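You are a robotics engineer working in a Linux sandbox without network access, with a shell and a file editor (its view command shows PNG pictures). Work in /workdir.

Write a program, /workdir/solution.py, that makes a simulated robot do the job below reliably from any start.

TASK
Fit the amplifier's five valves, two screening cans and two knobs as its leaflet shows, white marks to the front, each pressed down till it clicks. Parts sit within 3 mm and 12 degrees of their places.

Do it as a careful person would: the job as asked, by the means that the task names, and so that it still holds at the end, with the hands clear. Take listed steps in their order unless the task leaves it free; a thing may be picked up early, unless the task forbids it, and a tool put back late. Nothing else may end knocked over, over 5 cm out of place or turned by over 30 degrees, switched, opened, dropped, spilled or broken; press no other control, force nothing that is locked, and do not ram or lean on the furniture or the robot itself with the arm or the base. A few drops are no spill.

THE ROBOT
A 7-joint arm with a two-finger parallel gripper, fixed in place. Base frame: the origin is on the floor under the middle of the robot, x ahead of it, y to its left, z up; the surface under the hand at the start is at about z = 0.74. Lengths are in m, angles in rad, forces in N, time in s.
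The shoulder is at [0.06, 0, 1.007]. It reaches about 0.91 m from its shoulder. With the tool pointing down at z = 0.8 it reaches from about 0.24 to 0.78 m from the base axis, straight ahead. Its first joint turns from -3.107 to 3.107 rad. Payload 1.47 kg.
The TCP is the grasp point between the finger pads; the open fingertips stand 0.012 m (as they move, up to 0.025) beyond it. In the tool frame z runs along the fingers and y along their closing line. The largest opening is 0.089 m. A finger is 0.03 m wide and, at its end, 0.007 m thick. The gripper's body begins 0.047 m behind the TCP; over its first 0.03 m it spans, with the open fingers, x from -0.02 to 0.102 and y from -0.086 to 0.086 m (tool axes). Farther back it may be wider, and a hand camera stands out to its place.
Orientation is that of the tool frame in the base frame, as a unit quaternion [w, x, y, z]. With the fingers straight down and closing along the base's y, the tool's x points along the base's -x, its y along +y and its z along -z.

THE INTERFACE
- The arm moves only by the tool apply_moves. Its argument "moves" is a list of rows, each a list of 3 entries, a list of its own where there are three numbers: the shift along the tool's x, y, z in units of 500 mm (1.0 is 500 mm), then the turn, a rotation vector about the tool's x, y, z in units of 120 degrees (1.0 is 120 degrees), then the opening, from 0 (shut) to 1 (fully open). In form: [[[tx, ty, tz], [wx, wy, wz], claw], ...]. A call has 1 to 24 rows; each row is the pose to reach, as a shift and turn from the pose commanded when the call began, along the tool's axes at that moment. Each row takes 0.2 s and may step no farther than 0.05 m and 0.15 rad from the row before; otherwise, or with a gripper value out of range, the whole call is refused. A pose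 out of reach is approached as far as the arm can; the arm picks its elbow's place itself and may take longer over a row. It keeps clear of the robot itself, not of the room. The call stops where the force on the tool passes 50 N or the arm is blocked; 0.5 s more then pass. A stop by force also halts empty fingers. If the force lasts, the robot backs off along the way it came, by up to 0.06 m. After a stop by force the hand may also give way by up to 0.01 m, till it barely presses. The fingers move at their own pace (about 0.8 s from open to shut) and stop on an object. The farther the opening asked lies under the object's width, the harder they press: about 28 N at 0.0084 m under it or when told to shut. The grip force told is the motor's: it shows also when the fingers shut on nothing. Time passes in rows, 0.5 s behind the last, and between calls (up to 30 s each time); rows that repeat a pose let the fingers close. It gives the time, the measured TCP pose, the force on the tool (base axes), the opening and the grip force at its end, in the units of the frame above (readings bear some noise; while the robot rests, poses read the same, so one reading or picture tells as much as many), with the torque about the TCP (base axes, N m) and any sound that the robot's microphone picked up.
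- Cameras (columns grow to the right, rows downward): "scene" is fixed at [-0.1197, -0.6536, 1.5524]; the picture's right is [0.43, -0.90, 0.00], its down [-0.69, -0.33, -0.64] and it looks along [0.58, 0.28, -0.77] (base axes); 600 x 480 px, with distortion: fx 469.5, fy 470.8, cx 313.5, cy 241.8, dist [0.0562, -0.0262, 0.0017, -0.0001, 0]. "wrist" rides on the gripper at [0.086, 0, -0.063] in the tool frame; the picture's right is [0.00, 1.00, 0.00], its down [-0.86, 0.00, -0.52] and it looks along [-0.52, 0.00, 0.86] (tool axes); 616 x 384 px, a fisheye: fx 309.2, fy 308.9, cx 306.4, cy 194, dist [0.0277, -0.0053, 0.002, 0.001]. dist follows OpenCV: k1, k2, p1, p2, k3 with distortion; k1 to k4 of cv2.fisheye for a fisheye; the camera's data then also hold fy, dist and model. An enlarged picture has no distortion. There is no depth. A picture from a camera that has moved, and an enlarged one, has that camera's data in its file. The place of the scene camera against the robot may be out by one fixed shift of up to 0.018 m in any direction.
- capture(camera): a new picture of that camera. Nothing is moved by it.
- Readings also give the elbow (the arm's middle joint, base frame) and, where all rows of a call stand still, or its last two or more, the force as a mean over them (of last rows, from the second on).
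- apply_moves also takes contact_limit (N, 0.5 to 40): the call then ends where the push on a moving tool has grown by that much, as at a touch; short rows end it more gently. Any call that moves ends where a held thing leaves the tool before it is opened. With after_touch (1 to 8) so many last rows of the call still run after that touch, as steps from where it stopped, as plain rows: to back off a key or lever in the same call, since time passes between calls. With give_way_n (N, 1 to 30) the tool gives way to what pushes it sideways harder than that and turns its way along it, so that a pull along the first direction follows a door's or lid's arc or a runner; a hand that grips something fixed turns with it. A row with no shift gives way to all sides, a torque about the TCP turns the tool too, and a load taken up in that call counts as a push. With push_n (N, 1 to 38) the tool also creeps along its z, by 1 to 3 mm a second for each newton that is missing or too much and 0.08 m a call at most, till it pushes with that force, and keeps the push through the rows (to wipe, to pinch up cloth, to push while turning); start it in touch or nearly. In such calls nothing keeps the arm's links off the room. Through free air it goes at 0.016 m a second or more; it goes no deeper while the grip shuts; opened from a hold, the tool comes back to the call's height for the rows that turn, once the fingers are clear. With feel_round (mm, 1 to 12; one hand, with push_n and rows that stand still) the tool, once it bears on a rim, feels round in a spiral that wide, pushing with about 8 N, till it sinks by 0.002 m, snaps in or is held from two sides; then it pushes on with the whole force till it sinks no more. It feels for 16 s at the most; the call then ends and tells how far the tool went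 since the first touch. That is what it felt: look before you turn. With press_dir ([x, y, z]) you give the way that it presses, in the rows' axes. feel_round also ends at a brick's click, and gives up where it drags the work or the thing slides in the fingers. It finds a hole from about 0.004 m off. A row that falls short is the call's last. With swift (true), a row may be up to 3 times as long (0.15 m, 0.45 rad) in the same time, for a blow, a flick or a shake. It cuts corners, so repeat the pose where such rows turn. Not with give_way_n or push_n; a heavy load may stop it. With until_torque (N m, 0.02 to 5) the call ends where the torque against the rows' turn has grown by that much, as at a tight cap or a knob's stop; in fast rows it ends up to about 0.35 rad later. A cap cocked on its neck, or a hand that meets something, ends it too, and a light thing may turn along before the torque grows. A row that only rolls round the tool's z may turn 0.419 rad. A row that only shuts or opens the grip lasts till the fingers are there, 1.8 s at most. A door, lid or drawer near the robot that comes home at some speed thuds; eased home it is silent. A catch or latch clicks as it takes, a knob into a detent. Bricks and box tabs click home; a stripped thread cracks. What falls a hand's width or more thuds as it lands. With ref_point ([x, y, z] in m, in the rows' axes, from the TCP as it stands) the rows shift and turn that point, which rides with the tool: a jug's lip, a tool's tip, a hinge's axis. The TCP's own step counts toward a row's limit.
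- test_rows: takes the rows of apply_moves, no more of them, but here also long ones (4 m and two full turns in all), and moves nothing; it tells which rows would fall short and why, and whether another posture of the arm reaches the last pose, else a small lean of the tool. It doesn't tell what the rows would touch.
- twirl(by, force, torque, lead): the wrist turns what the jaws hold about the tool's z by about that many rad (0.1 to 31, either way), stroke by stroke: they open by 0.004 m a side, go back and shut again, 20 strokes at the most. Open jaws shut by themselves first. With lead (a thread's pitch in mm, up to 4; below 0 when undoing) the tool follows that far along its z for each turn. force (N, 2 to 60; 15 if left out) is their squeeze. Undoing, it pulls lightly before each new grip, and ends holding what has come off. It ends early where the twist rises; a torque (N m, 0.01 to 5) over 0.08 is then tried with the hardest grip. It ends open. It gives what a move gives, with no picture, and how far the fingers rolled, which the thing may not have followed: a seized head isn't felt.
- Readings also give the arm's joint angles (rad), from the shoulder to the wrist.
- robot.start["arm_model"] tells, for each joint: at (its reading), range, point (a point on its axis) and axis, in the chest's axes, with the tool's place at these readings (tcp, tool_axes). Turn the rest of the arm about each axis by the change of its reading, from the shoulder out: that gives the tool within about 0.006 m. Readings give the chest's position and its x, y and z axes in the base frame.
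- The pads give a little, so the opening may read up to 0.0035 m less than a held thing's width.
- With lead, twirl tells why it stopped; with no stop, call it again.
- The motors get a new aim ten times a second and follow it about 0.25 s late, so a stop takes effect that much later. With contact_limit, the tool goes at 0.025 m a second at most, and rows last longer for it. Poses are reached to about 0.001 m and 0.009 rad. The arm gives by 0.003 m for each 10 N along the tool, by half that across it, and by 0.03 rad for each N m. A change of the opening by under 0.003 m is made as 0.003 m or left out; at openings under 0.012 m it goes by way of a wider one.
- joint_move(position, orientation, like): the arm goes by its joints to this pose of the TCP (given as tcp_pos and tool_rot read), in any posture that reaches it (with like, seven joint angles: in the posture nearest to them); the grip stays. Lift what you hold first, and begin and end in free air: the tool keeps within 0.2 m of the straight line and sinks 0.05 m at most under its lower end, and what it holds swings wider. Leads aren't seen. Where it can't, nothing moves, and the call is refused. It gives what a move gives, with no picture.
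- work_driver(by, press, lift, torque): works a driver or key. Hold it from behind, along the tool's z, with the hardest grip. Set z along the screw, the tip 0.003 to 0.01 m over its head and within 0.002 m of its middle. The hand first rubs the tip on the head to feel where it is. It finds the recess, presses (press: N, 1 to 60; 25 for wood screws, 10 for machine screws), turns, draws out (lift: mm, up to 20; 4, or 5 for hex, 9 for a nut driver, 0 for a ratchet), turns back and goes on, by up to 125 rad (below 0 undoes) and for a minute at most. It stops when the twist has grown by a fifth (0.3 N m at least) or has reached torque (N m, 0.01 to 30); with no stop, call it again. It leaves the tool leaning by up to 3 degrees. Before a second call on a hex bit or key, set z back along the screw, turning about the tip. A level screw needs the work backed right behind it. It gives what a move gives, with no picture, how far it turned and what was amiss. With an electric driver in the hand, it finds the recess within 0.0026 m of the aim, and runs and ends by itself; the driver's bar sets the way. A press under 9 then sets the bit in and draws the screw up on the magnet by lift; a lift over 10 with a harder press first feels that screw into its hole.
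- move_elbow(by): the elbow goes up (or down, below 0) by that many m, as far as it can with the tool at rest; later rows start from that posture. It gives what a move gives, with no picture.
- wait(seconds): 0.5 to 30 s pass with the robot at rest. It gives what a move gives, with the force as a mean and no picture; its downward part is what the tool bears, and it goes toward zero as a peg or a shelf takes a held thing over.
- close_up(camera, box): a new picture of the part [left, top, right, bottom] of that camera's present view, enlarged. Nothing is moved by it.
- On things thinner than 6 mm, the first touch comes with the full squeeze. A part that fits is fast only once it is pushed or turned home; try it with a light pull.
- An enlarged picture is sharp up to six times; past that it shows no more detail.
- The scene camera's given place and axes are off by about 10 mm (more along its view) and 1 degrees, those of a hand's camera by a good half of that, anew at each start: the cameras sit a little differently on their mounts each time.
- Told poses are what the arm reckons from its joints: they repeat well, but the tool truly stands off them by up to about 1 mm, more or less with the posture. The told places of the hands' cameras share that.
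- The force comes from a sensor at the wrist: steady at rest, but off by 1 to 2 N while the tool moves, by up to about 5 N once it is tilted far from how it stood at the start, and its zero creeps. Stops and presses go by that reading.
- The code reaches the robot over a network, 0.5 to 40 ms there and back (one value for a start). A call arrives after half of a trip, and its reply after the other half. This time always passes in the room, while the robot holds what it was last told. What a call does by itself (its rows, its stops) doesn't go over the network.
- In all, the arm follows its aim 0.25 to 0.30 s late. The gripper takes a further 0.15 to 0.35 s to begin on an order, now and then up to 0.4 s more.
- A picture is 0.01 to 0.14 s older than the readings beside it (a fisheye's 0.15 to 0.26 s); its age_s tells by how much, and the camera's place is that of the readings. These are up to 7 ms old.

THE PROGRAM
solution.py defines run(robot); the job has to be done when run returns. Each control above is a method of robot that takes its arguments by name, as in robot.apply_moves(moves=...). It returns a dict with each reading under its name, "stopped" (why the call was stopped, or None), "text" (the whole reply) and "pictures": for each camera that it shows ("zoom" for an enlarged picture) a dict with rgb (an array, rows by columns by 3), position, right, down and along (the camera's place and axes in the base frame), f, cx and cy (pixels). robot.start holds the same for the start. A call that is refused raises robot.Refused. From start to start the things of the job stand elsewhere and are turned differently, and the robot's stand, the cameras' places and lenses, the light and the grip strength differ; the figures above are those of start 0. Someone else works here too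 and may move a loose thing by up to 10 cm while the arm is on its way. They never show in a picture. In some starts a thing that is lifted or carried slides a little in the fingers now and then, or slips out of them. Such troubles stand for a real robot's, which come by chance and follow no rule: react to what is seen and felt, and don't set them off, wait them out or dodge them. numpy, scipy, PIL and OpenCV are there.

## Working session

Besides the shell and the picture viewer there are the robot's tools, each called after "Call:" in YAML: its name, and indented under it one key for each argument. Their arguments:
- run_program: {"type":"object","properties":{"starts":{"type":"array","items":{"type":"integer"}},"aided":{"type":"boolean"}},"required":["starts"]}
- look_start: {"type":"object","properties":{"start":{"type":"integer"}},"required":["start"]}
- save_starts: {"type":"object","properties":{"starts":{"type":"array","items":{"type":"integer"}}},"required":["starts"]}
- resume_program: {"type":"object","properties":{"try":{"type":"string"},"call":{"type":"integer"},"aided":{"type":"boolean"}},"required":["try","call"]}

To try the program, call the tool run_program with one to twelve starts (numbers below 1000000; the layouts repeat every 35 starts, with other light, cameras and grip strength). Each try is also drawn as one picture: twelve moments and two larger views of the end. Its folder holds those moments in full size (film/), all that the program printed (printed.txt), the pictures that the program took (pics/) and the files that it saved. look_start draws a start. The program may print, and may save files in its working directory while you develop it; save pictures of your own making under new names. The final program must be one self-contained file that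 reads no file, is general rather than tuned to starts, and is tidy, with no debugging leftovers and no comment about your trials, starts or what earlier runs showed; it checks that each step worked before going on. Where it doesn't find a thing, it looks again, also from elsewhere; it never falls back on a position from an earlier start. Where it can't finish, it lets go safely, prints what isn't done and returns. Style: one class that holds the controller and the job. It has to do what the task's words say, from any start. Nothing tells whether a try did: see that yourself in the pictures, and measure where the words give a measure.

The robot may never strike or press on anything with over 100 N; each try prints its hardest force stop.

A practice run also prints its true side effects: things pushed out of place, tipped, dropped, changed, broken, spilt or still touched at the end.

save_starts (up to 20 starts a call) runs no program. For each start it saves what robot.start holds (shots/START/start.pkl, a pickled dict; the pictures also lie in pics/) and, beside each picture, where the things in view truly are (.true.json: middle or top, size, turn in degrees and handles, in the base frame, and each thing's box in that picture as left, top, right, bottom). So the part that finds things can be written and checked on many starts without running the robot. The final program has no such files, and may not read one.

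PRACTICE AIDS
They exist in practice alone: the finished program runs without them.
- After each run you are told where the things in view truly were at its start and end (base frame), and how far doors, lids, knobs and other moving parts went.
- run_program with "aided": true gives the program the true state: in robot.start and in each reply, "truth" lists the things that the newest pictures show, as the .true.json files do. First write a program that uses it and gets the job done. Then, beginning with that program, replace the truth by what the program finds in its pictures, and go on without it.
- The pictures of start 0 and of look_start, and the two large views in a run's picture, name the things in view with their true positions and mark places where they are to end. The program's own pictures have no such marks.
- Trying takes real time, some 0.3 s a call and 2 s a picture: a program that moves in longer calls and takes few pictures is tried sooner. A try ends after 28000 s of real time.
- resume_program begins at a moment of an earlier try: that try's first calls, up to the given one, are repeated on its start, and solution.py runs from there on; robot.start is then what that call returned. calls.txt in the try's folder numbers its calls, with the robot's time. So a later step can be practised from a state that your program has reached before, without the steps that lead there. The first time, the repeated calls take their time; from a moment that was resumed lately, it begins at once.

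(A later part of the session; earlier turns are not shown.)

View /workdir/view/a.png

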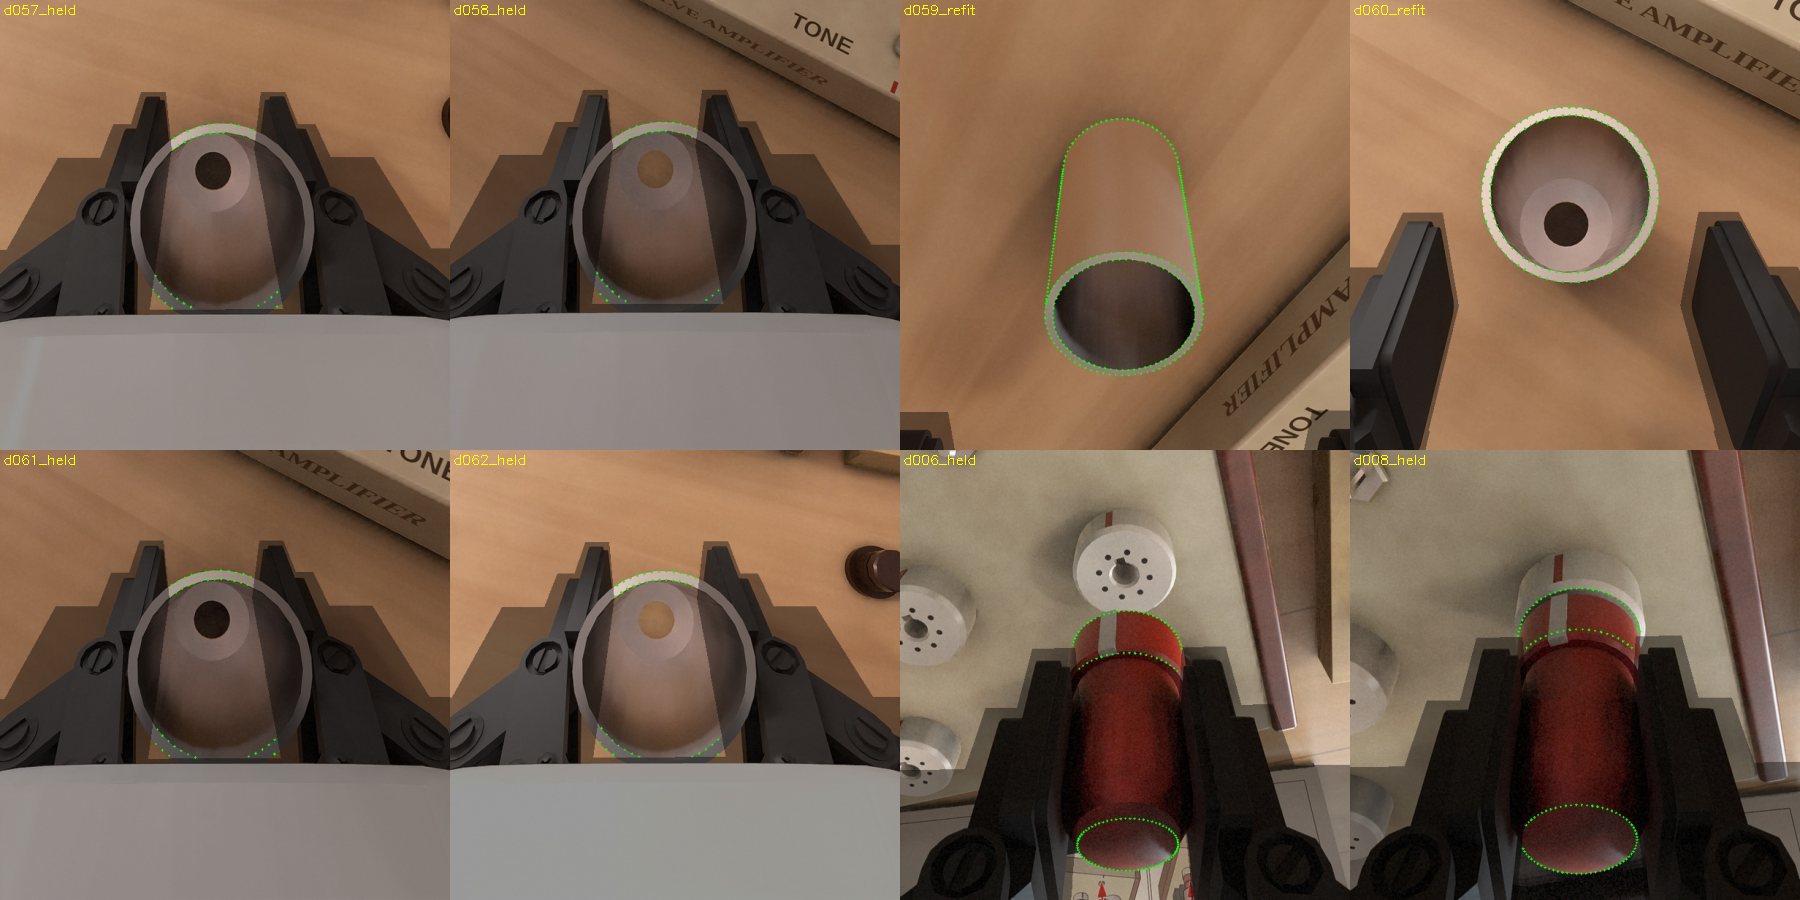

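```bash
cd /workdir && wc -l dev/p*.py && cat dev/p4_job.py
```

```text
  172 dev/p1_geom.py
  338 dev/p2_vis.py
  335 dev/p3_ctrl.py
  632 dev/p4_job.py
    4 dev/probe.py
 1481 total

    # ------------------------------------------------------------ finding the parts

    def scan(self, centre, turns=(35, -35)):
        """Pictures of the table round a point, from these sides of the way to the robot."""
        views = []
        for turn in turns:
            headings = heading(self.shoulder - centre) + np.array([turn, 0.6 * turn, 1.4 * turn, 0, 2 * turn]) * DEG
            for pose in self.viewpoints(centre, 0.33, headings, (0, 10, 20, 30), free_sight=False)[:1]:
                self.travel(pose)
                views.append(self.look(centre, 0.23))
        return views

    def has_room(self, kind, middles, fallen):
        """Whether a part's middle could be at these points.

        A can has room for a fitted valve, and a falling part may have knocked a can or a knob away.
        """
        inside = [part for part in self.parts if kind is CAN and part.kind is RED and part.seat]
        light = [part for part in self.loose_parts() if fallen and part.kind is not kind and not part.kind.spigot]
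        return self.clearance(middles, inside + light) > 5 * MM

    def loose_parts(self):
        return [part for part in self.parts if not part.seat]

    def in_sight(self, points, views):
        """Whether points lie within reach and clear of the chassis and the leaflet, and are not hidden by these."""
        distance = np.linalg.norm((points - self.shoulder)[..., :2], axis=-1)
        seen = (distance > 0.2) & (distance < 0.87) & (self.fixed_clearance(points) > 0.012)
        for view, share in product(views, np.linspace(0.07, 0.5, 7)):
            seen &= self.fixed_clearance(points + share * (view.pose[:3, 3] - points)) > 0
        return seen

    def sightings(self, kind, tilt, spots, views, fallen=False, where=True):
        """The parts that the views may show resting at a tilt on one of the spots of a grid."""
        poses = stances(kind, tilt)
        free = where & self.in_sight(spots + 0.03 * UP, views)
        free &= self.has_room(kind, spots + carry(poses[0], kind.height / 2 * UP), fallen)
        if not views or not free.any():
            return []
        allowed = np.zeros((len(poses), *free.shape), bool)
        allowed[:, free] = [has_tint(kind, pose, spots[free], views) for pose in poses]
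        sector = 6 if kind is KNOB else len(poses)  # a toppled knob looks much alike when it is turned
        fits = [fit_unknown(kind, pose, views, 4 * MM, fallen) for k in range(0, len(poses), sector)
                for pose in likely_frames(kind, poses[k:k + sector], spots, allowed[k:], views, 2 if fallen else 4)]
        parts = [Record(kind=kind, pose=pose, score=score, fallen=fallen, seat=None) for pose, score in fits]
        return [part for part in parts if self.has_room(kind, middle_of(part), fallen)]

    def laid_out(self, kind, centre, views):
        """Sightings of parts as they are laid out: valves in their racks, the others on the table."""
        spots = grid(0.25, 3 * MM) + [*centre[:2], self.table + (RACK_TOP - TABLE if kind.spigot else 0)]
        tilts = (0, 90) if kind is CAN else (0,)
        return [part for tilt in tilts for part in self.sightings(kind, tilt, spots, views)]

    def fallen(self, kind, centre, views, reach=0.25, step=4 * MM):
        """Sightings of parts in any attitude, also on or against a rack or the chassis."""
        spots = grid(reach, step) + [*centre[:2], self.table]
        for rack in self.racks:
            spots[box_distance(carry(inverse(rack), spots), *RACK_BOX) < 0, 2] = rack[2, 3]
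        spots[box_distance(carry(inverse(self.chassis), spots), *CHASSIS_BOX) < 0, 2] = self.chassis[2, 3] + PLATE
        uneven = cv2.dilate(np.uint8(spots[..., 2] > self.table), np.ones((19, 19))) > 0
        steady, propped = ((0, 102, 180), ()) if kind is KNOB else ((0, 90), (22, 65, 115))
        return [part for tilt, rise in product(steady + propped, MM * np.array([0, 8, 16, 24]))
                for part in self.sightings(kind, tilt, spots + rise * UP, views, fallen=True,
                                           where=uneven | (tilt in steady and rise == 0))]

    def is_missing(self, kind):
        """Whether fewer parts of a kind are listed than the amplifier takes."""
        return sum(part.kind is kind for part in self.parts) < sum(seat.kind is kind for seat in self.seats)

    def take_up(self, sightings, sure, doubts):
        """Lists the missing parts among the sightings; up to `doubts` that are not `sure` get a near look first."""
        for part in sorted(sightings, key=lambda part: -part.score):
            wanted = part.score > 0.3 and self.is_missing(part.kind)
            if not wanted or not self.has_room(part.kind, middle_of(part), part.fallen):
                continue
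            self.parts.append(part)
            if part.score < sure and not (doubts and self.inspect(part)):
                doubts = max(doubts - 1, 0)
                self.forget(part)
            elif part.kind.spigot and not part.fallen:
                self.racks.append(frame(part.pose[:3, 3], self.chassis[:3, :3]))

    def forget(self, part):
        self.parts = [other for other in self.parts if other is not part]

    def survey(self):
        """Finds all parts, looking first on both sides of the chassis."""
        sightings = []
        for side in (1, -1):
            centre = carry(self.chassis, [0.04, 0.29 * side, TABLE + 0.02])
            views = self.scan(centre)
            sightings += [part for kind in KINDS for part in self.laid_out(kind, centre, views)]
        self.take_up(sightings, sure=0.55, doubts=4)
        for kind in KINDS:
            self.search(kind)

    def seek(self, kind, near, turns=(35, -35)):
        """Looks round a point for a missing part."""
        centre = np.array([*near[:2], self.table + 0.02])
        views = self.scan(centre, turns)
        self.take_up(self.laid_out(kind, centre, views), sure=1, doubts=1)
        if self.is_missing(kind):
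            self.take_up(self.fallen(kind, centre, views), sure=1, doubts=2)

    def search(self, kind):
        """Looks over the table, from changing sides, for as long as a part of this kind is missing."""
        places = [(0.04, 0.29), (0.04, -0.29), (0.12, 0), (0.24, 0.3), (0.24, -0.3), (0, 0.5), (0, -0.5)]
        for turns, place in product([(55, -15), (15, -55)], places):
            if self.is_missing(kind):
                self.seek(kind, carry(self.chassis, [*place, 0]), turns)
        if self.is_missing(kind):
            raise Impasse(f"a {kind.name} is nowhere to be seen")

    def lose(self, part):
        """Drops a part that is not where it was from the list, and looks for it round there."""
        self.forget(part)
        self.seek(part.kind, middle_of(part))
        raise Setback(f"the {part.kind.name} was not where it had been")

    def recognise(self, part, views):
        """Fits a part to near views, trying all attitudes round there if need be; False if they do not show it."""
        kind, middle = part.kind, middle_of(part)
        part.pose, part.score = fit_unknown(kind, part.pose, views, 6 * MM, part.fallen)
        if part.score < 0.57:
            self.forget(part)
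            best = max(self.fallen(kind, middle, views, 0.036, 3 * MM), key=lambda other: other.score, default=part)
            if best.score > part.score + 0.05:
                vars(part).update(vars(best))
            self.parts.append(part)
        self.debug('refit', kind, part.score, part.pose, views[-1], kind, part.pose)
        return part.score > 0.47

    def inspect(self, part):
        """Measures a part from near, a lying one from its ends, and finds its white mark; False if it is not there."""
        kind, middle, views = part.kind, middle_of(part), []
        if abs(part.pose[2, 2]) > 0.9:
            first, turns, leans = heading(self.shoulder - middle), (35, -35, 105, -105, 150), (10, 20, 0, 32)
        else:
            first, turns, leans = heading(part.pose[:3, 2]), (0, 180, 60, 240, -60, 120), (20, 32, 10)
        for turn in turns:
            headings = first + (turn + np.array([0, 15, -15, 30, -30, 45])) * DEG
            poses = [pose for pose in self.viewpoints(middle, 0.2, headings, leans, ignore=[part])
                     if all(np.linalg.norm(carry(pose, CAMERA_PLACE) - view.pose[:3, 3]) > 0.04 for view in views)]
            if poses:
                self.travel(poses[0])
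                views.append(self.look(middle, 0.065))
            if not poses or len(views) < 2:
                continue
            if not self.recognise(part, views):
                return False
            mark = find_mark(kind, part.pose, views) if kind.marks and is_upright(part.pose) else 0
            part.pose = part.pose @ spun(mark or 0)
            if mark is not None:
                return True
        if len(views) < 2:
            return False
        seen_from = np.array([heading(view.pose[:3, 3] - middle) for view in views])
        unseen = max(np.arange(0, 360, 5) * DEG, key=lambda angle: abs(wrap(angle - seen_from)).min())
        part.pose = part.pose @ spun(unseen - heading(part.pose[:3, 0]))
        return True

    # ------------------------------------------------------------ planning

    def grasps(self, part):
        """Tool frames in the part's frame, the likeliest first; a part that is not upright has its x downward."""
        kind = part.kind
        if not is_upright(part.pose):
            tilt = np.arccos(np.clip(part.pose[2, 2], -1, 1)) / DEG
            heights = kind.height * np.array([0.1] if kind is KNOB else [0.7, 0.5, 0.3])
            choices = [(abs(roll) + abs(lean + 45) / 2 + 40 * k, height, roll - 90 - 90 * side, side * (tilt + lean))
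                       for roll, lean, side in product((0, 15, -15, 30, -30), range(-55, 56, 10), (1, -1))
                       for k, height in enumerate(heights)]
            least_depth = (8 if kind is CAN else 5) * MM
        elif kind is KNOB:
            spins = [end + side * spin for end in (0, 180) for side in (1, -1) for spin in (0, 8, 15, 21, 27, 45, 90)]
            choices = [(abs(lean) + 60 * np.sin(spin * DEG) ** 2, kind.grip, spin, lean)
                       for spin, lean in product(spins, LEANS)]
            least_depth = 21 * MM
        else:
            choices = [(abs(lean) + abs(spin) / 20, kind.grip, spin, lean)
                       for spin, lean in product(range(-180, 180, 15), LEANS)]
            least_depth = 8 * MM
        hand, hull, found = hand_points(kind.width), hull_points(kind), []
        floor = max(lowest_point(kind, part.pose), self.table)
        for _, height, spin, lean in sorted(choices):
            grasp = frame(height * UP) @ hand_frame(spin * DEG, lean * DEG)
            if not is_upright(part.pose):  # a leaning finger reaches deepest with its lower corner
                grasp = grasp @ frame([np.clip(15 * (part.pose @ grasp)[2, 0], -6, 6) * MM, 0, 0])
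            tool = part.pose @ grasp
            back = max(floor + 4.2 * MM - carry(tool, hand)[:, 2].min(), 0) / max(-tool[2, 2], 0.1)
            grasp = grasp @ frame(-back * UP)
            clear_of_palm = box_distance(carry(inverse(grasp), hull), *PALM_BOX).min() > 0
            if fingertip(kind.width) - back > least_depth and clear_of_palm:
                found.append(grasp)
        return np.array(found).reshape(-1, 4, 4)

    def reaches(self, tools, lift):
        """Whether the arm reaches tool frames, and can draw back from them and rise over them."""
        if not len(tools):
            return np.zeros(0, bool)
        return np.all([self.postures(poses)[1]
                       for poses in (tools, frame(lift * UP) @ tools, tools @ frame(-APPROACH * UP))], 0)

    def hand_gap(self, tool, part):
        """How far the hand stays from other things when it takes or frees a part.

        It is 0 if the hand meets the table, or if the chassis stands between the camera and the fingertips.
        """
        hand = np.vstack([hand_points(part.kind.width), hand_points(part.kind.width + OPEN_MARGIN)])
        points, sight = carry(tool, hand), carry(tool, np.linspace(15 * MM * UP, CAMERA_PLACE, 20))
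        if points[:, 2].min() < self.table + 2 * MM or self.fixed_clearance(sight).min() < 0:
            return 0
        return self.clearance(np.vstack([points, points[::2] - APPROACH * tool[:3, 2]]), [part]).min()

    def plan(self, part, goal_lists, offsets=((0, 0),), facing=180):
        """The first way to move a part that the arm can serve without touching anything else, or None.

        It gives the grasp, the goal and the shift by which the fingers will roll the part clear of a neighbour.
        offsets: how many mm off centre the fingers may come down, along their width and along their closing line
        facing: within how many degrees of the front the camera has to be at the goal
        """
        grasps = self.grasps(part)
        holds = [(grasp @ frame([along * MM, 0, 0]), across * MM * part.pose[:3, 1])
                 for grasp, (along, across) in product(grasps[self.reaches(part.pose @ grasps, 0.05)], offsets)]
        room = cache(lambda k: self.hand_gap(shifted(part.pose @ holds[k][0], holds[k][1]), part))
        fall = KNOB_FALL * UP * will_roll(part)
        for goals, gap, (k, (grasp, aside)) in product(map(np.array, goal_lists), (10 * MM, 3 * MM), enumerate(holds)):
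            tools = goals.reshape(-1, 4, 4) @ grasp
            handy = abs(wrap(heading(tools[:, :3, 0].T) - heading(self.chassis[:3, 0]))) <= facing * DEG
            handy &= tools[:, 2, 2] < -0.15
            if handy.any() and room(k) > gap:
                for goal in goals[handy][self.reaches(tools[handy], part.kind.hover)]:
                    if self.hand_gap(shifted(goal @ grasp, fall), part) > gap:
                        return grasp, goal, aside
        return None

    def plan_fitting(self, part, seat):
        """A grasp that takes a part straight to its seat, with the camera before it where it sees the marks."""
        turns = [0] if seat.kind.marks else np.arange(0, 360, 15) * DEG
        goals = [self.chassis @ frame(seat.place, (0, 0, turn)) for turn in turns]
        return self.plan(part, [goals], facing=30 if part.kind is KNOB else 48) if is_upright(part.pose) else None

    def free_spots(self, part, in_rack, clear_of):
        """Points where a part can be set down: empty rack holes, or places on the table before the chassis."""
        if in_rack:
            spots, room = [rack[:3, 3] for rack in self.racks], 0.04
        else:
            places = [(x, y, TABLE) for x in (0.18, 0.22) for y in np.linspace(-0.2, 0.2, 9)]
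            spots, room = carry(self.chassis, places), 0.1
        taken = [(middle_of(other), 0.1 if other is clear_of else room)
                 for other in self.parts if other is not part or not in_rack]
< truncated lines 260-329 >
..."
        self.check_hold()
        part = self.held
        kind, pose = part.kind, self.tool @ part.in_hand
        view = self.look(carry(pose, 0.1 * kind.height * UP), 0.055)
        closing = self.tool[:3, 1]
        sideways = unit(np.cross(closing, UP))

        def fit(guess, aside, across, down, pivot):
            shifts = MM * np.array([aside * sideways, across * closing, down * UP])
            turns = DEG * np.array([pivot * closing, 0.5 * np.cross(closing, pose[:3, 2])])
            return fit_outline(kind, guess, [view], np.block([[shifts, 0 * shifts], [0 * turns, turns]]))

        def merit(found):
            change = inverse(pose) @ found[0]
            doubt = 4 * np.linalg.norm(change[:3, 3]) + 0.2 * np.linalg.norm(rotation_vector(change))
            return (found[1] + agreement(kind, found[0], [view])) / 2 - doubt

        if just_taken:
            fitted, share = max((fit(shifted(pose, k * 3 * MM * sideways), 2, 2, 0.3, 1) for k in (0, 1, -1)),
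                                key=lambda found: found[1])
        else:
            fitted, share = fit(pose, 0.3, 1, 0.3, 0.3)
            if share < part.clarity - 0.08:
                slid = max((fit(guess, 2, 1, 2, 2) for guess in self.slides(view, sideways)), key=merit)
                if merit(slid) > max(merit((fitted, share)) + 0.05, 0.48):
                    fitted, share = slid
        part.clarity = share if just_taken else max(share, part.clarity - 0.05)
        if share > 0.3:
            mark = find_mark(kind, fitted, [view]) if kind.marks and is_upright(part.pose) else None
            part.in_hand = inverse(self.tool) @ fitted @ spun(mark or 0)
        self.debug('held', just_taken, share, inverse(pose) @ self.tool @ part.in_hand, pose, view, kind, fitted)
        return view

    def locate(self, view, goal, landmark):
        """Corrects a goal frame by what the picture shows of its socket, shaft or rack hole."""
        if landmark == "pins":
            pixels = pin_holes(view, goal, 4 * MM)
            if pixels is None:
                return goal
            pins = carry(goal, PIN_RING)
            fit = least_squares(lambda x: (project(view, pins + [*x, 0]) - pixels).ravel(), [0, 0], x_scale=MM)
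            return shifted(goal, [*fit.x, 0])
        if landmark == "tick":
            shift = find_tick(view, goal)
            return goal if shift is None else shifted(goal, shift)
        doubt = 8 * MM if landmark is RACK_HOLE else 2 * MM
        view = masked(view, carry(self.tool, self.held_points()))
        spots = grid(1.5 * doubt, doubt / 4) + goal[:3, 3]
        everywhere = np.ones(spots.shape[:2], bool)
        guesses = likely_frames(landmark, [frame(turn=goal[:3, :3])], spots, [everywhere], [view], 1) or [goal]
        fitted, share = fit_outline(landmark, guesses[0], [view], np.diag([doubt, doubt, 0.2 * MM, 0, 0, 0])[:3])
        self.debug('landmark', '', share, inverse(goal) @ fitted, view, landmark, fitted)
        return fitted if share > 0.3 else goal

    def lower(self, goal, landmark, entry):
        """Brings the held part over a goal and feels it down to there; returns the goal as measured."""
        part = self.held
        kind = part.kind

        def over(aim, height):
            return shifted(aim, height * UP) @ inverse(part.in_hand)

        def settle_over(aim, height):
            self.settle(over(aim, height), carry(part.in_hand, -kind.spigot * UP))

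        def height_left():
            self.check_hold()
            return (self.tool @ part.in_hand)[2, 3] - goal[2, 3]

        self.travel(over(goal, kind.hover))
        for turn, reach in ((0, 4), (0, 6), (6, 6), (-6, 8)):
            for _ in range(3):
                goal = self.locate(self.measure_held(), goal, landmark)
                change = np.linalg.norm((over(goal, kind.hover) - self.tool)[:3, 3])
                self.debug('goal', landmark, change, goal)
                if change < 4 * MM:
                    break
                settle_over(goal, kind.hover)
            aim = goal @ spun(turn * DEG)
            if kind.hover > entry + 0.03:
                settle_over(aim, kind.hover)
                self.feel(over(aim, entry + 8 * MM))
            if height_left() < entry + 0.03:
                settle_over(aim, entry + 5 * MM)
                self.feel(over(aim, -6 * MM))
            self.debug('hop', (0, 0, turn), height_left(), inverse(aim) @ self.tool @ part.in_hand)
            if 4 * MM < height_left() < entry + 6 * MM:
                self.send(np.zeros((3, 3)), push_n=8, feel_round=reach, press_dir=(-self.tool[2, :3]).tolist())
                self.ease_off()
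                self.debug('hop', (9, 9, 9), height_left(), inverse(aim) @ self.tool @ part.in_hand)
            if height_left() < entry / 2 + 4 * MM:
                self.measure_held()
                off = inverse(goal) @ self.tool @ part.in_hand
                self.debug('off', off)
                square = off[2, 2] > np.cos(8 * DEG) and (landmark != "tick" or off[0, 0] > np.cos(7 * DEG))
                if height_left() < 5 * MM and np.linalg.norm(off[:3, 3]) < 8 * MM and square:
                    return goal
            self.move(shifted(self.tool, (kind.hover - height_left()) * UP))
        raise Setback(f"the {kind.name} did not go down into its place")

    def nudge(self, shift):
        """Shifts the commanded pose, in the base axes."""
        return self.send([shift @ self.tool[:3, :3]])

    def press(self, most):
        """Presses straight down in small steps till it clicks or slides, and eases off; returns the force reached."""
        start = self.tool[2, 3]
        for _ in range(16):
            load = self.force - self.free_force
            if self.clicked or load[2] > most or start - self.tool[2, 3] > 5 * MM:
                break
            if not self.nudge(np.r_[np.clip(0.25 * load[:2], -1, 1), -2.5] * MM):
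                break
            self.debug('press', 0, self.tool[2, 3], self.force)
        reached = self.force[2] - self.free_force[2]
        self.ease_off()
        self.debug('eased', self.tool[2, 3], self.force)
        return reached

    def ease_off(self):
        """Takes back the push, stopping short of a pull."""
        for _ in range(6):
            load = self.force - self.free_force
            if load[2] < 3:
                break
            self.nudge(load * [0.2, 0.2, 0.36] * MM)

    def let_go(self, kind=None):
        """Opens the fingers and draws the hand back."""
        if self.held:
            kind, self.held.pose = self.held.kind, self.tool @ self.held.in_hand
        self.held = None
        if kind:
            self.set_opening(kind.width + OPEN_MARGIN)
        self.move(self.tool @ frame(-APPROACH * UP))

    def put_down(self, goal):
        """Stands the held valve in a rack, or lowers the held part to the table; one that rolls is found anew."""
        part, rolls = self.held, will_roll(self.held)
        if part.kind.spigot and is_upright(goal):
            goal = self.lower(goal, RACK_HOLE, part.kind.spigot)
        else:
            self.travel(shifted(goal, 0.03 * UP) @ inverse(part.in_hand))
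            self.measure_held()
            tool = goal @ inverse(part.in_hand)
            spare = carry(tool, hand_points(self.width))[:, 2].min() - self.table - 2 * MM
            self.settle(shifted(tool, 0.018 * UP), [0, 0, 0])
            self.feel(shifted(tool, -min(spare, 0.02) * UP))
            self.ease_off()
            self.check_hold()
        self.let_go()
        part.pose, part.fallen = shifted(goal, (part.pose - goal)[:3, 3] * [1, 1, 0]), goal[2, 2] < 0.99
        if rolls:
            self.forget(part)
            self.seek(part.kind, goal[:3, 3])

    def poking(self, part, point, spins, stroke):
        """A tool frame with the shut fingertips on a point of a part, and room for a stroke from there, or None."""
        for lean, spin in product((0, 8, 16, 24, 32), spins):
            pose = frame(point) @ hand_frame(spin, lean * DEG) @ frame(-fingertip(0) * UP)
            poses = [pose, shifted(pose, stroke), shifted(pose, 0.03 * UP)]
            points = np.vstack([carry(tool, hand_points(0)) for tool in poses])
            if self.postures(poses)[1].all() and self.clearance(points, [part]).min() > 2 * MM:
                return pose
        return None

    def poke(self, pose):
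        """Lowers the shut fingers to a tool frame; whether they touch something there."""
        self.withdraw()
        self.set_opening(0)
        self.travel(shifted(pose, 0.012 * UP))
        self.settle(shifted(pose, 0.012 * UP), [0, 0, 0])
        return self.feel(shifted(pose, -0.008 * UP))

    def drag(self, part):
        """Draws a knob or a lying part toward the open table with the fingertips; whether there was a way."""
        kind, middle = part.kind, middle_of(part)
        ways = level(np.arange(0, 360, 15) * DEG)
        paths = middle + np.linspace(0, 0.15, 16)[:, None, None] * ways
        gaps = np.minimum(self.clearance(paths, [part]), 0.08)
        merits = gaps.mean(0) + 0.01 * ways @ unit(carry(self.chassis, [0.2, 0, 0]) - middle)
        centre = carry(part.pose, 3 * MM * UP) if kind is KNOB else middle
        top = np.array([*centre[:2], min(centre[2] + kind.radius, carry(part.pose, hull_points(kind))[:, 2].max())])
        open_ways = [ways[k] for k in np.argsort(-merits) if gaps[:6, k].min() > gaps[0, k] - 2 * MM]
        for way, ahead in product(open_ways[:8], (0, 5 * MM)):
            spins = heading(way) + np.array([0, 180, 90, -90]) * DEG
            pose = self.poking(part, top + ahead * way, spins, 0.04 * way)
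            if pose is not None:
                if self.poke(pose):
                    stroke = np.linspace(0, 0.04, 13)[1:, None] * way @ self.tool[:3, :3]
                    self.send(stroke, push_n=3, press_dir=(-self.tool[2, :3]).tolist())
                self.move(shifted(self.tool, 0.05 * UP))
                self.set_opening(MAX_OPENING)
                return True
        return False

    def press_from_above(self, part):
        """Presses on a part's top with the shut fingers; True if it clicks, or bears a hard push at its full depth."""
        top = carry(part.pose, part.kind.height * UP)
        spins = heading(self.chassis[:3, 0]) + np.array([25, -25, 50, -50, 75, -75]) * DEG
        pose = self.poking(part, top, spins, np.zeros(3))
        if pose is None:
            return False
        firm = self.poke(pose) and self.press(40) > 37
        deep = abs(self.tool[2, 3] - pose[2, 3]) < 2 * MM
        self.move(shifted(pose, 0.03 * UP))
        return self.clicked or (firm and deep)

    # ------------------------------------------------------------ the job

    def relay(self, part):
        """Sets a part down where it is handier; if it is hemmed in, moves a loose neighbour away or drags it out."""
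        def distance(other):
            return np.linalg.norm((middle_of(other) - middle_of(part))[:2])

        for other in sorted((other for other in self.loose_parts() if distance(other) < 0.11), key=distance):
            if other is not part and not self.inspect(other):
                self.lose(other)
            if plan := self.plan_relay(other, None if other is part else part):
                grasp, goal, aside = plan
                self.debug('plan', False, grasp, goal, aside / MM, other.kind)
                self.pick(other, grasp, aside)
                self.put_down(goal)
                return
        low = part.kind is KNOB or abs(part.pose[2, 2]) < 0.5
        if not low or not self.drag(part):
            raise Setback(f"the {part.kind.name} cannot be reached")
        self.debug('NOTE dragged')
        self.forget(part)
        self.seek(part.kind, self.tool[:3, 3])

    def fetch(self, seat):
        """Picks up a part for a seat, standing it up or turning it first if need be; returns its goal."""
        near = carry(self.chassis, seat.place)
        for _ in range(7):
            self.search(seat.kind)
            part = min((part for part in self.loose_parts() if part.kind is seat.kind),
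                       key=lambda part: np.linalg.norm(middle_of(part) - near))
            if not self.inspect(part):
                self.lose(part)
            if plan := self.plan_fitting(part, seat):
                grasp, goal, aside = plan
                self.debug('plan', True, grasp, goal, aside / MM)
                self.pick(part, grasp, aside)
                return goal
            self.relay(part)
            near = middle_of(part)
        raise Impasse(f"the {seat.kind.name} could not be set up for fitting")

    def fit(self, seat):
        """Fits a part to a seat and presses it down till it clicks."""
        if not seat.part:
            goal = self.fetch(seat)
            self.clicked = False
            goal = self.lower(goal, seat.landmark, seat.kind.entry)
            seat.part, self.held.seat = self.held, seat
            self.press(26)
            self.let_go()
            seat.part.pose = goal
        if not self.clicked and not self.press_from_above(seat.part):
            seat.part.seat, seat.part = None, None
            raise Setback(f"the {seat.kind.name} did not click")

    def recover(self):
        """Gets the hand empty after a setback, and looks for a part that has slipped out of it."""
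        part = self.held
        if part and self.width > 0.5 * part.kind.width:
            try:
                self.put_down(part.pose)
                return
            except Setback:
                self.let_go()
        if part:
            self.held = None
            self.forget(part)
            self.set_opening(MAX_OPENING)
            self.seek(part.kind, self.tool[:3, 3])

    def attempt(self, step, *arguments, times=8):
        """Takes a step up anew after each setback; whether it worked in the end."""
        for _ in range(times):
            try:
                self.recover()
                step(*arguments)
                return True
            except (Setback, self.robot.Refused) as trouble:
                print(f"Setback: {trouble}.")
                if isinstance(trouble, Impasse):
                    break
        return False

    def prepare(self):
        """Finds the amplifier and all its parts."""
        self.parts, self.racks = [], []
        self.find_chassis()
        self.calibrate()
        self.survey()

    def withdraw(self):
        """Raises the hand clear of the work."""
        self.move(self.raised(self.tool, 0.2)[0])

    def run(self):
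        """Fits the parts in the leaflet's order, and tells what is left undone."""
        waiting = list(self.seats)
        if self.attempt(self.prepare, times=3):
            while waiting and self.attempt(self.fit, waiting[0]):
                waiting.pop(0)
        self.attempt(self.withdraw, times=3)
        print("Not fitted: " + ", ".join(seat.kind.name for seat in waiting) if waiting else "All parts are fitted.")
```

```bash
cd /workdir && cat dev/p3_ctrl.py; cat /tmp/v.py; cat dev/t15.py
```

```text
# ---------------------------------------------------------------- clearances

def fingertip(opening):
    """How far the fingertips stand beyond the TCP; the fingers swing on 55 mm links."""
    return -0.030 + np.sqrt(0.055 ** 2 - (opening / 2 - 0.009) ** 2)


def finger_boxes(opening):
    """The fingers and their links as (low corner, high corner) in the tool frame."""
    tip, inner = fingertip(opening), opening / 2
    stages = [(15, 7, 0, 18), (15, 13, 18, 33), (16, 25, 33, 56), (12, 42, 56, 105)]
    return [([-wide, min(side * inner, side * (inner + thick)), tip - far],
             [wide, max(side * inner, side * (inner + thick)), tip - near])
            for side in (-1, 1) for wide, thick, near, far in MM * np.array(stages)]


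@cache
def hand_points(opening):
    """Points on the edges of the hand and its camera, in the tool frame."""
    body = MM * np.array([[[-21, -52, -77], [21, 52, -47]], [[-38, -52, -150], [38, 52, -77]],
                          [[68, -17, -95], [104, 17, -48]], [[-62, -18, -135], [-30, 18, -77]],
                          [[-50, -50, -260], [50, 50, -150]]])
    points = []
    for low, high in [*finger_boxes(opening), *body]:
        ticks = [np.linspace(a, b, 2 + int((b - a) / 0.014)) for a, b in zip(low, high)]
        box = np.array(list(product(*ticks)))
        points.append(box[(np.isclose(box, low) | np.isclose(box, high)).sum(1) >= 2])
    return np.vstack(points)


def box_distance(points, low, high):
    """The distance of points from a box; below zero inside it."""
    excess = np.maximum(np.array(low) - points, points - np.array(high))
    return np.linalg.norm(np.maximum(excess, 0), axis=-1) + np.minimum(excess.max(-1), 0)


def post_distance(points, pose, radius, low, high):
    """The distance of points from a cylinder along a frame's z; below zero inside it."""
    local = carry(inverse(pose), points)
    flat = np.stack([np.hypot(local[..., 0], local[..., 1]), local[..., 2]], -1)
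    return box_distance(flat, (-radius, low), (radius, high))


class Setback(Exception):
    """A step did not work out; the job looks again and takes it up anew."""


class Impasse(Setback):
    """A setback that another attempt would not mend."""


class AmplifierFitter:
    """The arm's controller and the job."""

    def __init__(self, robot):
        self.robot = robot
        self.clicked = False
        self.note(robot.start)
        self.free_force = self.force
        self.opening = MAX_OPENING
        self.table = 0.74
        self.camera_error = np.eye(4)
        self.chassis = None
        self.seats = seats()
        self.parts = []
        self.racks = []
        self.held = None
        model, chest = robot.start["arm_model"], np.array(robot.start["chest position"])
        self.arm = Record(rest=np.array(model["at"]), limits=np.array(model["range"]),
                          points=np.array(model["point"]) + chest, axes=unit(np.array(model["axis"])),
                          tool=frame(np.array(model["tcp"]) + chest, np.array(model["tool_axes"]).T))
        self.shoulder = self.arm.points[0]

    # ------------------------------------------------------------ the arm

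    def note(self, reply):
        """Takes the readings of a reply."""
        self.reply = reply
        self.tool = frame(reply["tcp_pos"], Rotation.from_quat(np.roll(reply["tool_rot"], -1)).as_matrix())
        self.force = np.array(reply.get("mean force", reply["force"]), float)
        self.width = reply["gripper_width"]
        self.listen(reply)

    def listen(self, reply):
        """Keeps track of whether the part at hand has snapped home, or has popped out again."""
        for sound in re.findall("snap|click|pop", str(reply.get("heard", ""))):
            self.clicked = sound != "pop"

    def forward(self, joints):
        """Tool frames and Jacobians for rows of joint angles."""
        chain = np.tile(np.eye(4), (len(joints), 1, 1))
        points, axes = [], []
        for point, axis, angles in zip(self.arm.points, self.arm.axes, (joints - self.arm.rest).T):
            points.append(chain[:, :3, :3] @ point + chain[:, :3, 3])
            axes.append(chain[:, :3, :3] @ axis)
            link = np.tile(np.eye(4), (len(joints), 1, 1))
            link[:, :3, :3] = Rotation.from_rotvec(angles[:, None] * axis).as_matrix()
            link[:, :3, 3] = point - link[:, :3, :3] @ point
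            chain = chain @ link
        tools, points, axes = chain @ self.arm.tool, np.stack(points, 1), np.stack(axes, 1)
        jacobians = np.concatenate([np.cross(axes, tools[:, None, :3, 3] - points), 0.3 * axes], 2)
        return tools, jacobians.transpose(0, 2, 1)

    def postures(self, poses):
        """Elbow-up joint angles for tool frames, and whether each lies well within the arm's range."""
        poses = np.array(poses).reshape(-1, 4, 4)
        joints = np.tile([0.0, 0.4, 0.0, 1.5, 0.0, 1.2, 0.0], (len(poses), 1))
        joints[:, 0] = heading((poses[:, :3, 3] - 0.2 * poses[:, :3, 2] - self.shoulder).T)
        joints[:, 6] = heading(np.einsum("nij,ni->jn", self.forward(joints)[0][:, :3, :3], poses[:, :3, 0]))
        for _ in range(25):
            tools, jacobians = self.forward(joints)
            turn = Rotation.from_matrix(poses[:, :3, :3] @ tools[:, :3, :3].transpose(0, 2, 1)).as_rotvec()
            error = np.hstack([poses[:, :3, 3] - tools[:, :3, 3], 0.3 * turn])
            jacobians[:, :, 2] = 0
            damped = jacobians @ jacobians.transpose(0, 2, 1) + 2e-4 * np.eye(6)
            change = jacobians.transpose(0, 2, 1) @ np.linalg.solve(damped, error[..., None])
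            joints += np.clip(change[..., 0], -0.3, 0.3)
        joints[:, 6] = wrap(joints[:, 6])
        inside = ((joints > self.arm.limits[:, 0] + 0.14) & (joints < self.arm.limits[:, 1] - 0.14)).all(1)
        bent = (joints[:, 3] > 0.42) & (joints[:, 3] < 2.7) & (abs(joints[:, 4]) < 1.6) & (joints[:, 5] > 0.2)
        return joints, (np.linalg.norm(error, axis=1) < 0.001) & inside & bent

    def send(self, shifts, turns=None, **options):
        """One call of rows, given as shifts and turns in the tool's axes."""
        turns = np.zeros_like(shifts) if turns is None else turns
        rows = [[(np.array(shift) / 0.5).tolist(), (np.array(turn) / (120 * DEG)).tolist(),
                 float(self.opening / MAX_OPENING)] for shift, turn in zip(shifts, turns)]
        self.note(self.robot.apply_moves(moves=rows, **options))
        return not self.reply["stopped"]

    def move(self, pose, step=0.04, **options):
        """Goes straight to a tool frame; False if the move was stopped."""
        for _ in range(8):
            change = inverse(self.tool) @ pose
            shift, turn = change[:3, 3], rotation_vector(change)
            count = int(max(np.linalg.norm(shift) / step, np.linalg.norm(turn) / 0.13)) + 1
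            shares = np.minimum(np.arange(1, min(count + 1, 24) + 1) / count, 1)[:, None]
            if not self.send(shares * shift, shares * turn, **options):
                return False
            if count <= 24:
                break
        return True

    def settle(self, pose, point):
        """Goes to a tool frame and corrects till a point of the tool frame is where it should be."""
        for _ in range(5):
            if not self.move(pose, contact_limit=GUARD):
                raise Setback("the hand met something on its way")
            if np.linalg.norm(carry(self.tool, point) - carry(pose, point)) < 0.3 * MM:
                return

    def feel(self, pose):
        """Goes straight toward a tool frame till a light touch; True if there was one."""
        self.free_force = self.force
        return not self.move(pose, step=4 * MM, contact_limit=4)

    def set_opening(self, opening):
        """Opens or shuts the fingers with the arm at rest."""
        self.opening = float(np.clip(opening, 0, MAX_OPENING))
        self.send(np.zeros((3, 3)))

    def fixed_clearance(self, points):
        """The distance of points from the chassis, its transformers and the leaflet behind it."""
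        if self.chassis is None:
            return np.full(points.shape[:-1], np.inf)
        local = carry(inverse(self.chassis), points)
        local[..., 1] = abs(local[..., 1])
        leaflet_face = (local[..., 0] + 0.135) * 0.92 + (local[..., 2] - TABLE) * 0.39
        return np.minimum.reduce([box_distance(local, *CHASSIS_BOX), box_distance(local, *TRANSFORMER_BOX),
                                  np.maximum.reduce([leaflet_face, local[..., 2] - 0.21, local[..., 1] - 0.29])])

    def clearance(self, points, ignore=()):
        """The distance of points from all that is known to stand on the table."""
        gaps = [self.fixed_clearance(points)]
        if self.chassis is not None:
            gaps += [post_distance(points, self.chassis @ frame(socket), 18 * MM, PLATE, 0) for socket in SOCKETS]
        gaps += [box_distance(carry(inverse(rack), points), *RACK_BOX) for rack in self.racks]
        gaps += [post_distance(points, part.pose, part.kind.radius, 0, part.kind.height)
                 for part in self.parts if part is not self.held and not any(part is other for other in ignore)]
        return np.minimum.reduce(gaps)

    def held_points(self):
        """Points on the held part, in the tool frame."""
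        return carry(self.held.in_hand, hull_points(self.held.kind))

    def moving_points(self):
        """Points on the hand and on what it holds, in the tool frame."""
        hand = hand_points(max(self.width, self.opening))
        return np.vstack([hand, self.held_points()]) if self.held else hand

    def raised(self, pose, height):
        """A tool frame over `pose` with the hand that high over the table, drawn in as far as the reach asks."""
        lowest = carry(pose, self.moving_points())[:, 2].min()
        rise = max(self.table + height - lowest, 0) * UP
        inward = -level(heading(pose[:3, 3] - self.shoulder))
        choices = [shifted(pose, rise + k * 0.015 * inward) for k in range(12)]
        joints, fine = self.postures(choices)
        k = np.argmax(fine)
        return choices[k], joints[k]

    def swing(self, pose, first, last, halvings=3):
        """Goes by the joints to a tool frame; a way that is refused is taken in halves."""
        try:
            orientation = np.roll(Rotation.from_matrix(pose[:3, :3]).as_quat(), 1)
            self.note(self.robot.joint_move(position=pose[:3, 3].tolist(), orientation=orientation.tolist(),
                                            like=last.tolist()))
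        except self.robot.Refused as e:
            self.debug('SWING refused', halvings, e, first, last)
            if halvings:
                middle = (first + last) / 2
                self.swing(self.forward(middle[None])[0][0], first, middle, halvings - 1)
                self.swing(pose, middle, last, halvings - 1)
            else:
                self.move(pose)

    def travel(self, pose):
        """Goes up, across above everything on the table, and down to a tool frame."""
        points = self.moving_points()[::3]
        for height in (0.15, 0.19, 0.24, 0.3):
            (start, first), (end, last) = self.raised(self.tool, height), self.raised(pose, height)
            path = self.forward(np.linspace(first, last, 25))[0]
            if self.clearance(np.array([carry(tool, points) for tool in path])).min() > 0.025:
                break
        if np.linalg.norm(start[:3, 3] - self.tool[:3, 3]) > 0.005:
            self.move(start)
        self.check_hold()
        self.swing(end, first, last)
        self.check_hold()
        guard = {"contact_limit": GUARD} if carry(pose, points)[:, 2].min() < self.table + 0.12 else {}
        if not self.move(pose, **guard) or np.linalg.norm(self.tool[:3, 3] - pose[:3, 3]) > 0.01:
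            self.check_hold()
            raise Setback("the arm did not get where it was sent")

    def check_hold(self):
        """Raises a setback if the fingers have lost their part."""
        if self.held and self.width < 0.5 * self.held.kind.width:
            raise Setback(f"the {self.held.kind.name} slipped out of the fingers")

    # ------------------------------------------------------------ looking

    def picture(self, camera, box):
        """An enlarged picture, with its camera's data and the hand's state."""
        reply = self.robot.close_up(camera=camera, box=[int(round(edge)) for edge in box])
        self.listen(reply)
        shot = reply["pictures"]["zoom"]
        axes = Rotation.from_matrix(np.array([shot["right"], shot["down"], shot["along"]]).T).as_matrix()
        told = frame(shot["position"], axes)
        return Record(rgb=shot["rgb"].astype(np.float32), f=shot["f"], centre=np.array([shot["cx"], shot["cy"]]),
                      told=told, pose=told @ self.camera_error if camera == "wrist" else told,
                      tool=self.tool, width=self.width)

    def look(self, target, radius):
        """An enlarged picture from the hand of all within `radius` of a point."""
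        lens = self.robot.start["pictures"]["wrist"]
        height, width = lens["rgb"].shape[:2]
        ray = carry(inverse(self.tool @ frame(CAMERA_PLACE, CAMERA_AXES) @ self.camera_error), target)
        middle = [lens["cx"], lens["cy"]] + lens["f"] * np.arccos(unit(ray)[2]) * unit(ray[:2])
        middle = np.clip(middle, 20, [width - 20, height - 20])
        half = max(lens["f"] * np.arctan(radius / np.linalg.norm(ray)), 52)
        half = np.minimum(half, np.minimum(middle, [width, height] - middle))
        return self.picture("wrist", [*(middle - half), *(middle + half)])

    def viewpoints(self, target, distance, headings, leans=(10, 20, 0, 32), ignore=(), free_sight=True):
        """For each heading (from the target to the camera) a tool frame with a free view, where there is one."""
        ray = np.array([-np.sin(23 * DEG), 0, np.cos(23 * DEG)])
        poses = np.array([frame(target) @ hand_frame(spin, lean * DEG) @ frame(-CAMERA_PLACE - distance * ray)
                          for spin in headings for lean in leans])
        _, fine = self.postures(poses)
        points, found = self.moving_points(), []
        for group, reached in zip(poses.reshape(len(headings), -1, 4, 4), fine.reshape(len(headings), -1)):
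            for pose in group[reached]:
                sight = np.linspace(target, carry(pose, CAMERA_PLACE), 30)[5:]
                hidden = free_sight and self.clearance(sight, ignore).min() < 0.008
                if self.clearance(carry(pose, points)).min() > 0.02 and not hidden:
                    found.append(pose)
                    break
        return found

    # ------------------------------------------------------------ the chassis

    def find_chassis(self):
        """Finds the chassis roughly: with the scene camera, or else with the hand's from above."""
        height, width = self.robot.start["pictures"]["scene"]["rgb"].shape[:2]
        for azimuth in (None, 0.1, -0.7, 0.7, -1.4, 1.4):
            if azimuth is None:
                view = self.picture("scene", [0, 0, width, height])
            else:
                self.travel(frame(0.45 * level(azimuth) + (self.table + 0.33) * UP) @ hand_frame(azimuth + 2.8, 0))
                view = self.look(carry(self.tool, [-0.08, 0, 0.3]), 0.4)
            score, self.chassis = socket_pattern(view, self.table)
            if score > 0.55:
                return
        raise Setback("the amplifier was not found")

    def calibrate(self):
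        """Fixes the chassis frame and the hand camera's error from several views of the sockets."""
        front, views, sightings = heading(self.chassis[:3, 0]), [], []
        for turn, lean in ((20, 12), (60, 0), (105, 5), (35, 28), (-25, 0), (-65, 12), (-100, 0)):
            middle = carry(self.chassis, [-0.005, 0, 0])
            headings = front + (turn + np.array([0, 12, -12])) * DEG
            poses = self.viewpoints(middle, 0.25, headings, (lean, lean + 12, lean + 24))
            if not poses:
                continue
            self.travel(poses[0])
            view = self.look(middle, 0.17 if views else 0.23)
            score, rough = socket_pattern(view, self.table)
            if score < 0.5:
                continue
            if not views:
                self.chassis = rough
            for socket in SOCKETS:
                pixels = pin_holes(view, rough @ frame(socket), 6 * MM)
                if pixels is not None:
                    sightings.append((len(views), socket + PIN_RING, pixels))
            views.append(view)
        if len({k for k, _, _ in sightings}) < 3:
            raise Setback("the sockets were not seen well enough")

        def unpack(x):
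            return frame(x[:3], x[3:6]), self.chassis @ frame(x[6:9], (0, 0, x[9])), x[10:].reshape(-1, 6)

        def misfit(x):
            error, chassis, wobble = unpack(x)
            seen = [Record(pose=view.told @ frame(w[:3], w[3:]) @ error, f=view.f, centre=view.centre)
                    for view, w in zip(views, wobble)]
            gaps = [(project(seen[k], carry(chassis, pins)) - pixels).ravel() / 0.2 for k, pins, pixels in sightings]
            return np.concatenate([*gaps, (wobble / np.repeat([0.4 * MM, 0.001], 3)).ravel(),
                                   x[:6] / np.repeat([8 * MM, DEG], 3)])

        fit = least_squares(misfit, np.zeros(10 + 6 * len(views)), x_scale=MM)
        fit = least_squares(misfit, fit.x, x_scale=MM, loss="soft_l1")
        self.camera_error, self.chassis, _ = unpack(fit.x)
        self.table = self.chassis[2, 3] + TABLE
import sys; sys.path.insert(0,'/workdir/dev')
from t15 import *
import time
def case(d,kind,txt,extra=()):
    scan(sorted(glob.glob(d+'/s[0-9]*.pkl'))[-1]); part=Record(kind=kind,pose=parse(txt),seat=None,fallen=True); A.parts.append(part); return part
class Stop(Exception): pass
def poke(pose): raise Stop(fmt(inverse(A.chassis)@pose))
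A.poke=poke
for d,txt in (('035_start2','481.3  42.5 758.8  -0.  179.9   0. '),('035_start19','446.6 -199.9  756.9  129.7   21.2 -105.2'),('035_start19','417.5 -82.5 756.7 -11.  100.6  12. '),('033_start34',''),('031_start33','573.7 166.9 756.3 -130.4    5.   119.6')):
    if not txt: continue
    p=case('runs/'+d,RED if '031' in d else KNOB,txt); t=time.time(); r=A.plan_relay(p); print(d,r and [fmt(x) for x in r],time.time()-t)
    try: print(A.drag(p))
    except Stop as e: print('  drag',e,(carry(inverse(A.chassis),middle_of(p))*1e3).round())
import sys; sys.path.insert(0,'/workdir/dev')
from near import *
s=pickle.load(open('shots/0/start.pkl','rb'))
A=AmplifierFitter(Record(start=s)); A.debug=lambda *a:None
def scan(f):
    d=pickle.load(open(f,'rb')); A.chassis,A.table,A.racks=d['chassis'],d['table'],d['racks']
    A.parts=[Record(kind=K[n],pose=p,seat=s) for n,p,s in d['parts']]
    return d['centre'],[Record(**{**v,'rgb':cv2.imdecode(v['rgb'],1).astype(np.float32)}) for v in d['views']]
if __name__=='__main__':
  rows=[]
  for d in sys.argv[1:]:
    truth=[]
    for l in open(d+'/log.txt'):
        if '=== FIT' in l: break
        m=re.search(r' part (.*?) \[(.*?)\]',l)
        if m: truth.append((m.group(1),np.array([float(x) for x in m.group(2).split()])*MM))
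    for f in ('s001','s002'):
        c,v=scan(f'{d}/{f}.pkl')
        for kind in KINDS:
            for p in A.laid_out(kind,c,v):
                m=carry(inverse(A.chassis),middle_of(p)); near=[(n,np.linalg.norm((m-t)[:2])) for n,t in truth]
                ok=any(n==kind.name and x<0.005 for n,x in near); other=any(x<0.035 for n,x in near)
                rows.append((kind.name,ok,other,p.share,agreement(kind,p.pose,v)))
  for k in K:
    for name,sel in (('true',lambda r:r[1]),('on other',lambda r:not r[1] and r[2]),('false',lambda r:not r[1] and not r[2])):
        a=np.array([r[3:] for r in rows if r[0]==k and sel(r)])
        if len(a): print('%-14s %-9s n=%3d share'%(k,name,len(a)),np.percentile(a[:,0],[0,10,50,90,100]),'agree',np.percentile(a[:,1],[0,10,50,90,100]),'mean',np.percentile(a.mean(1),[0,10,50,90,100]))
```

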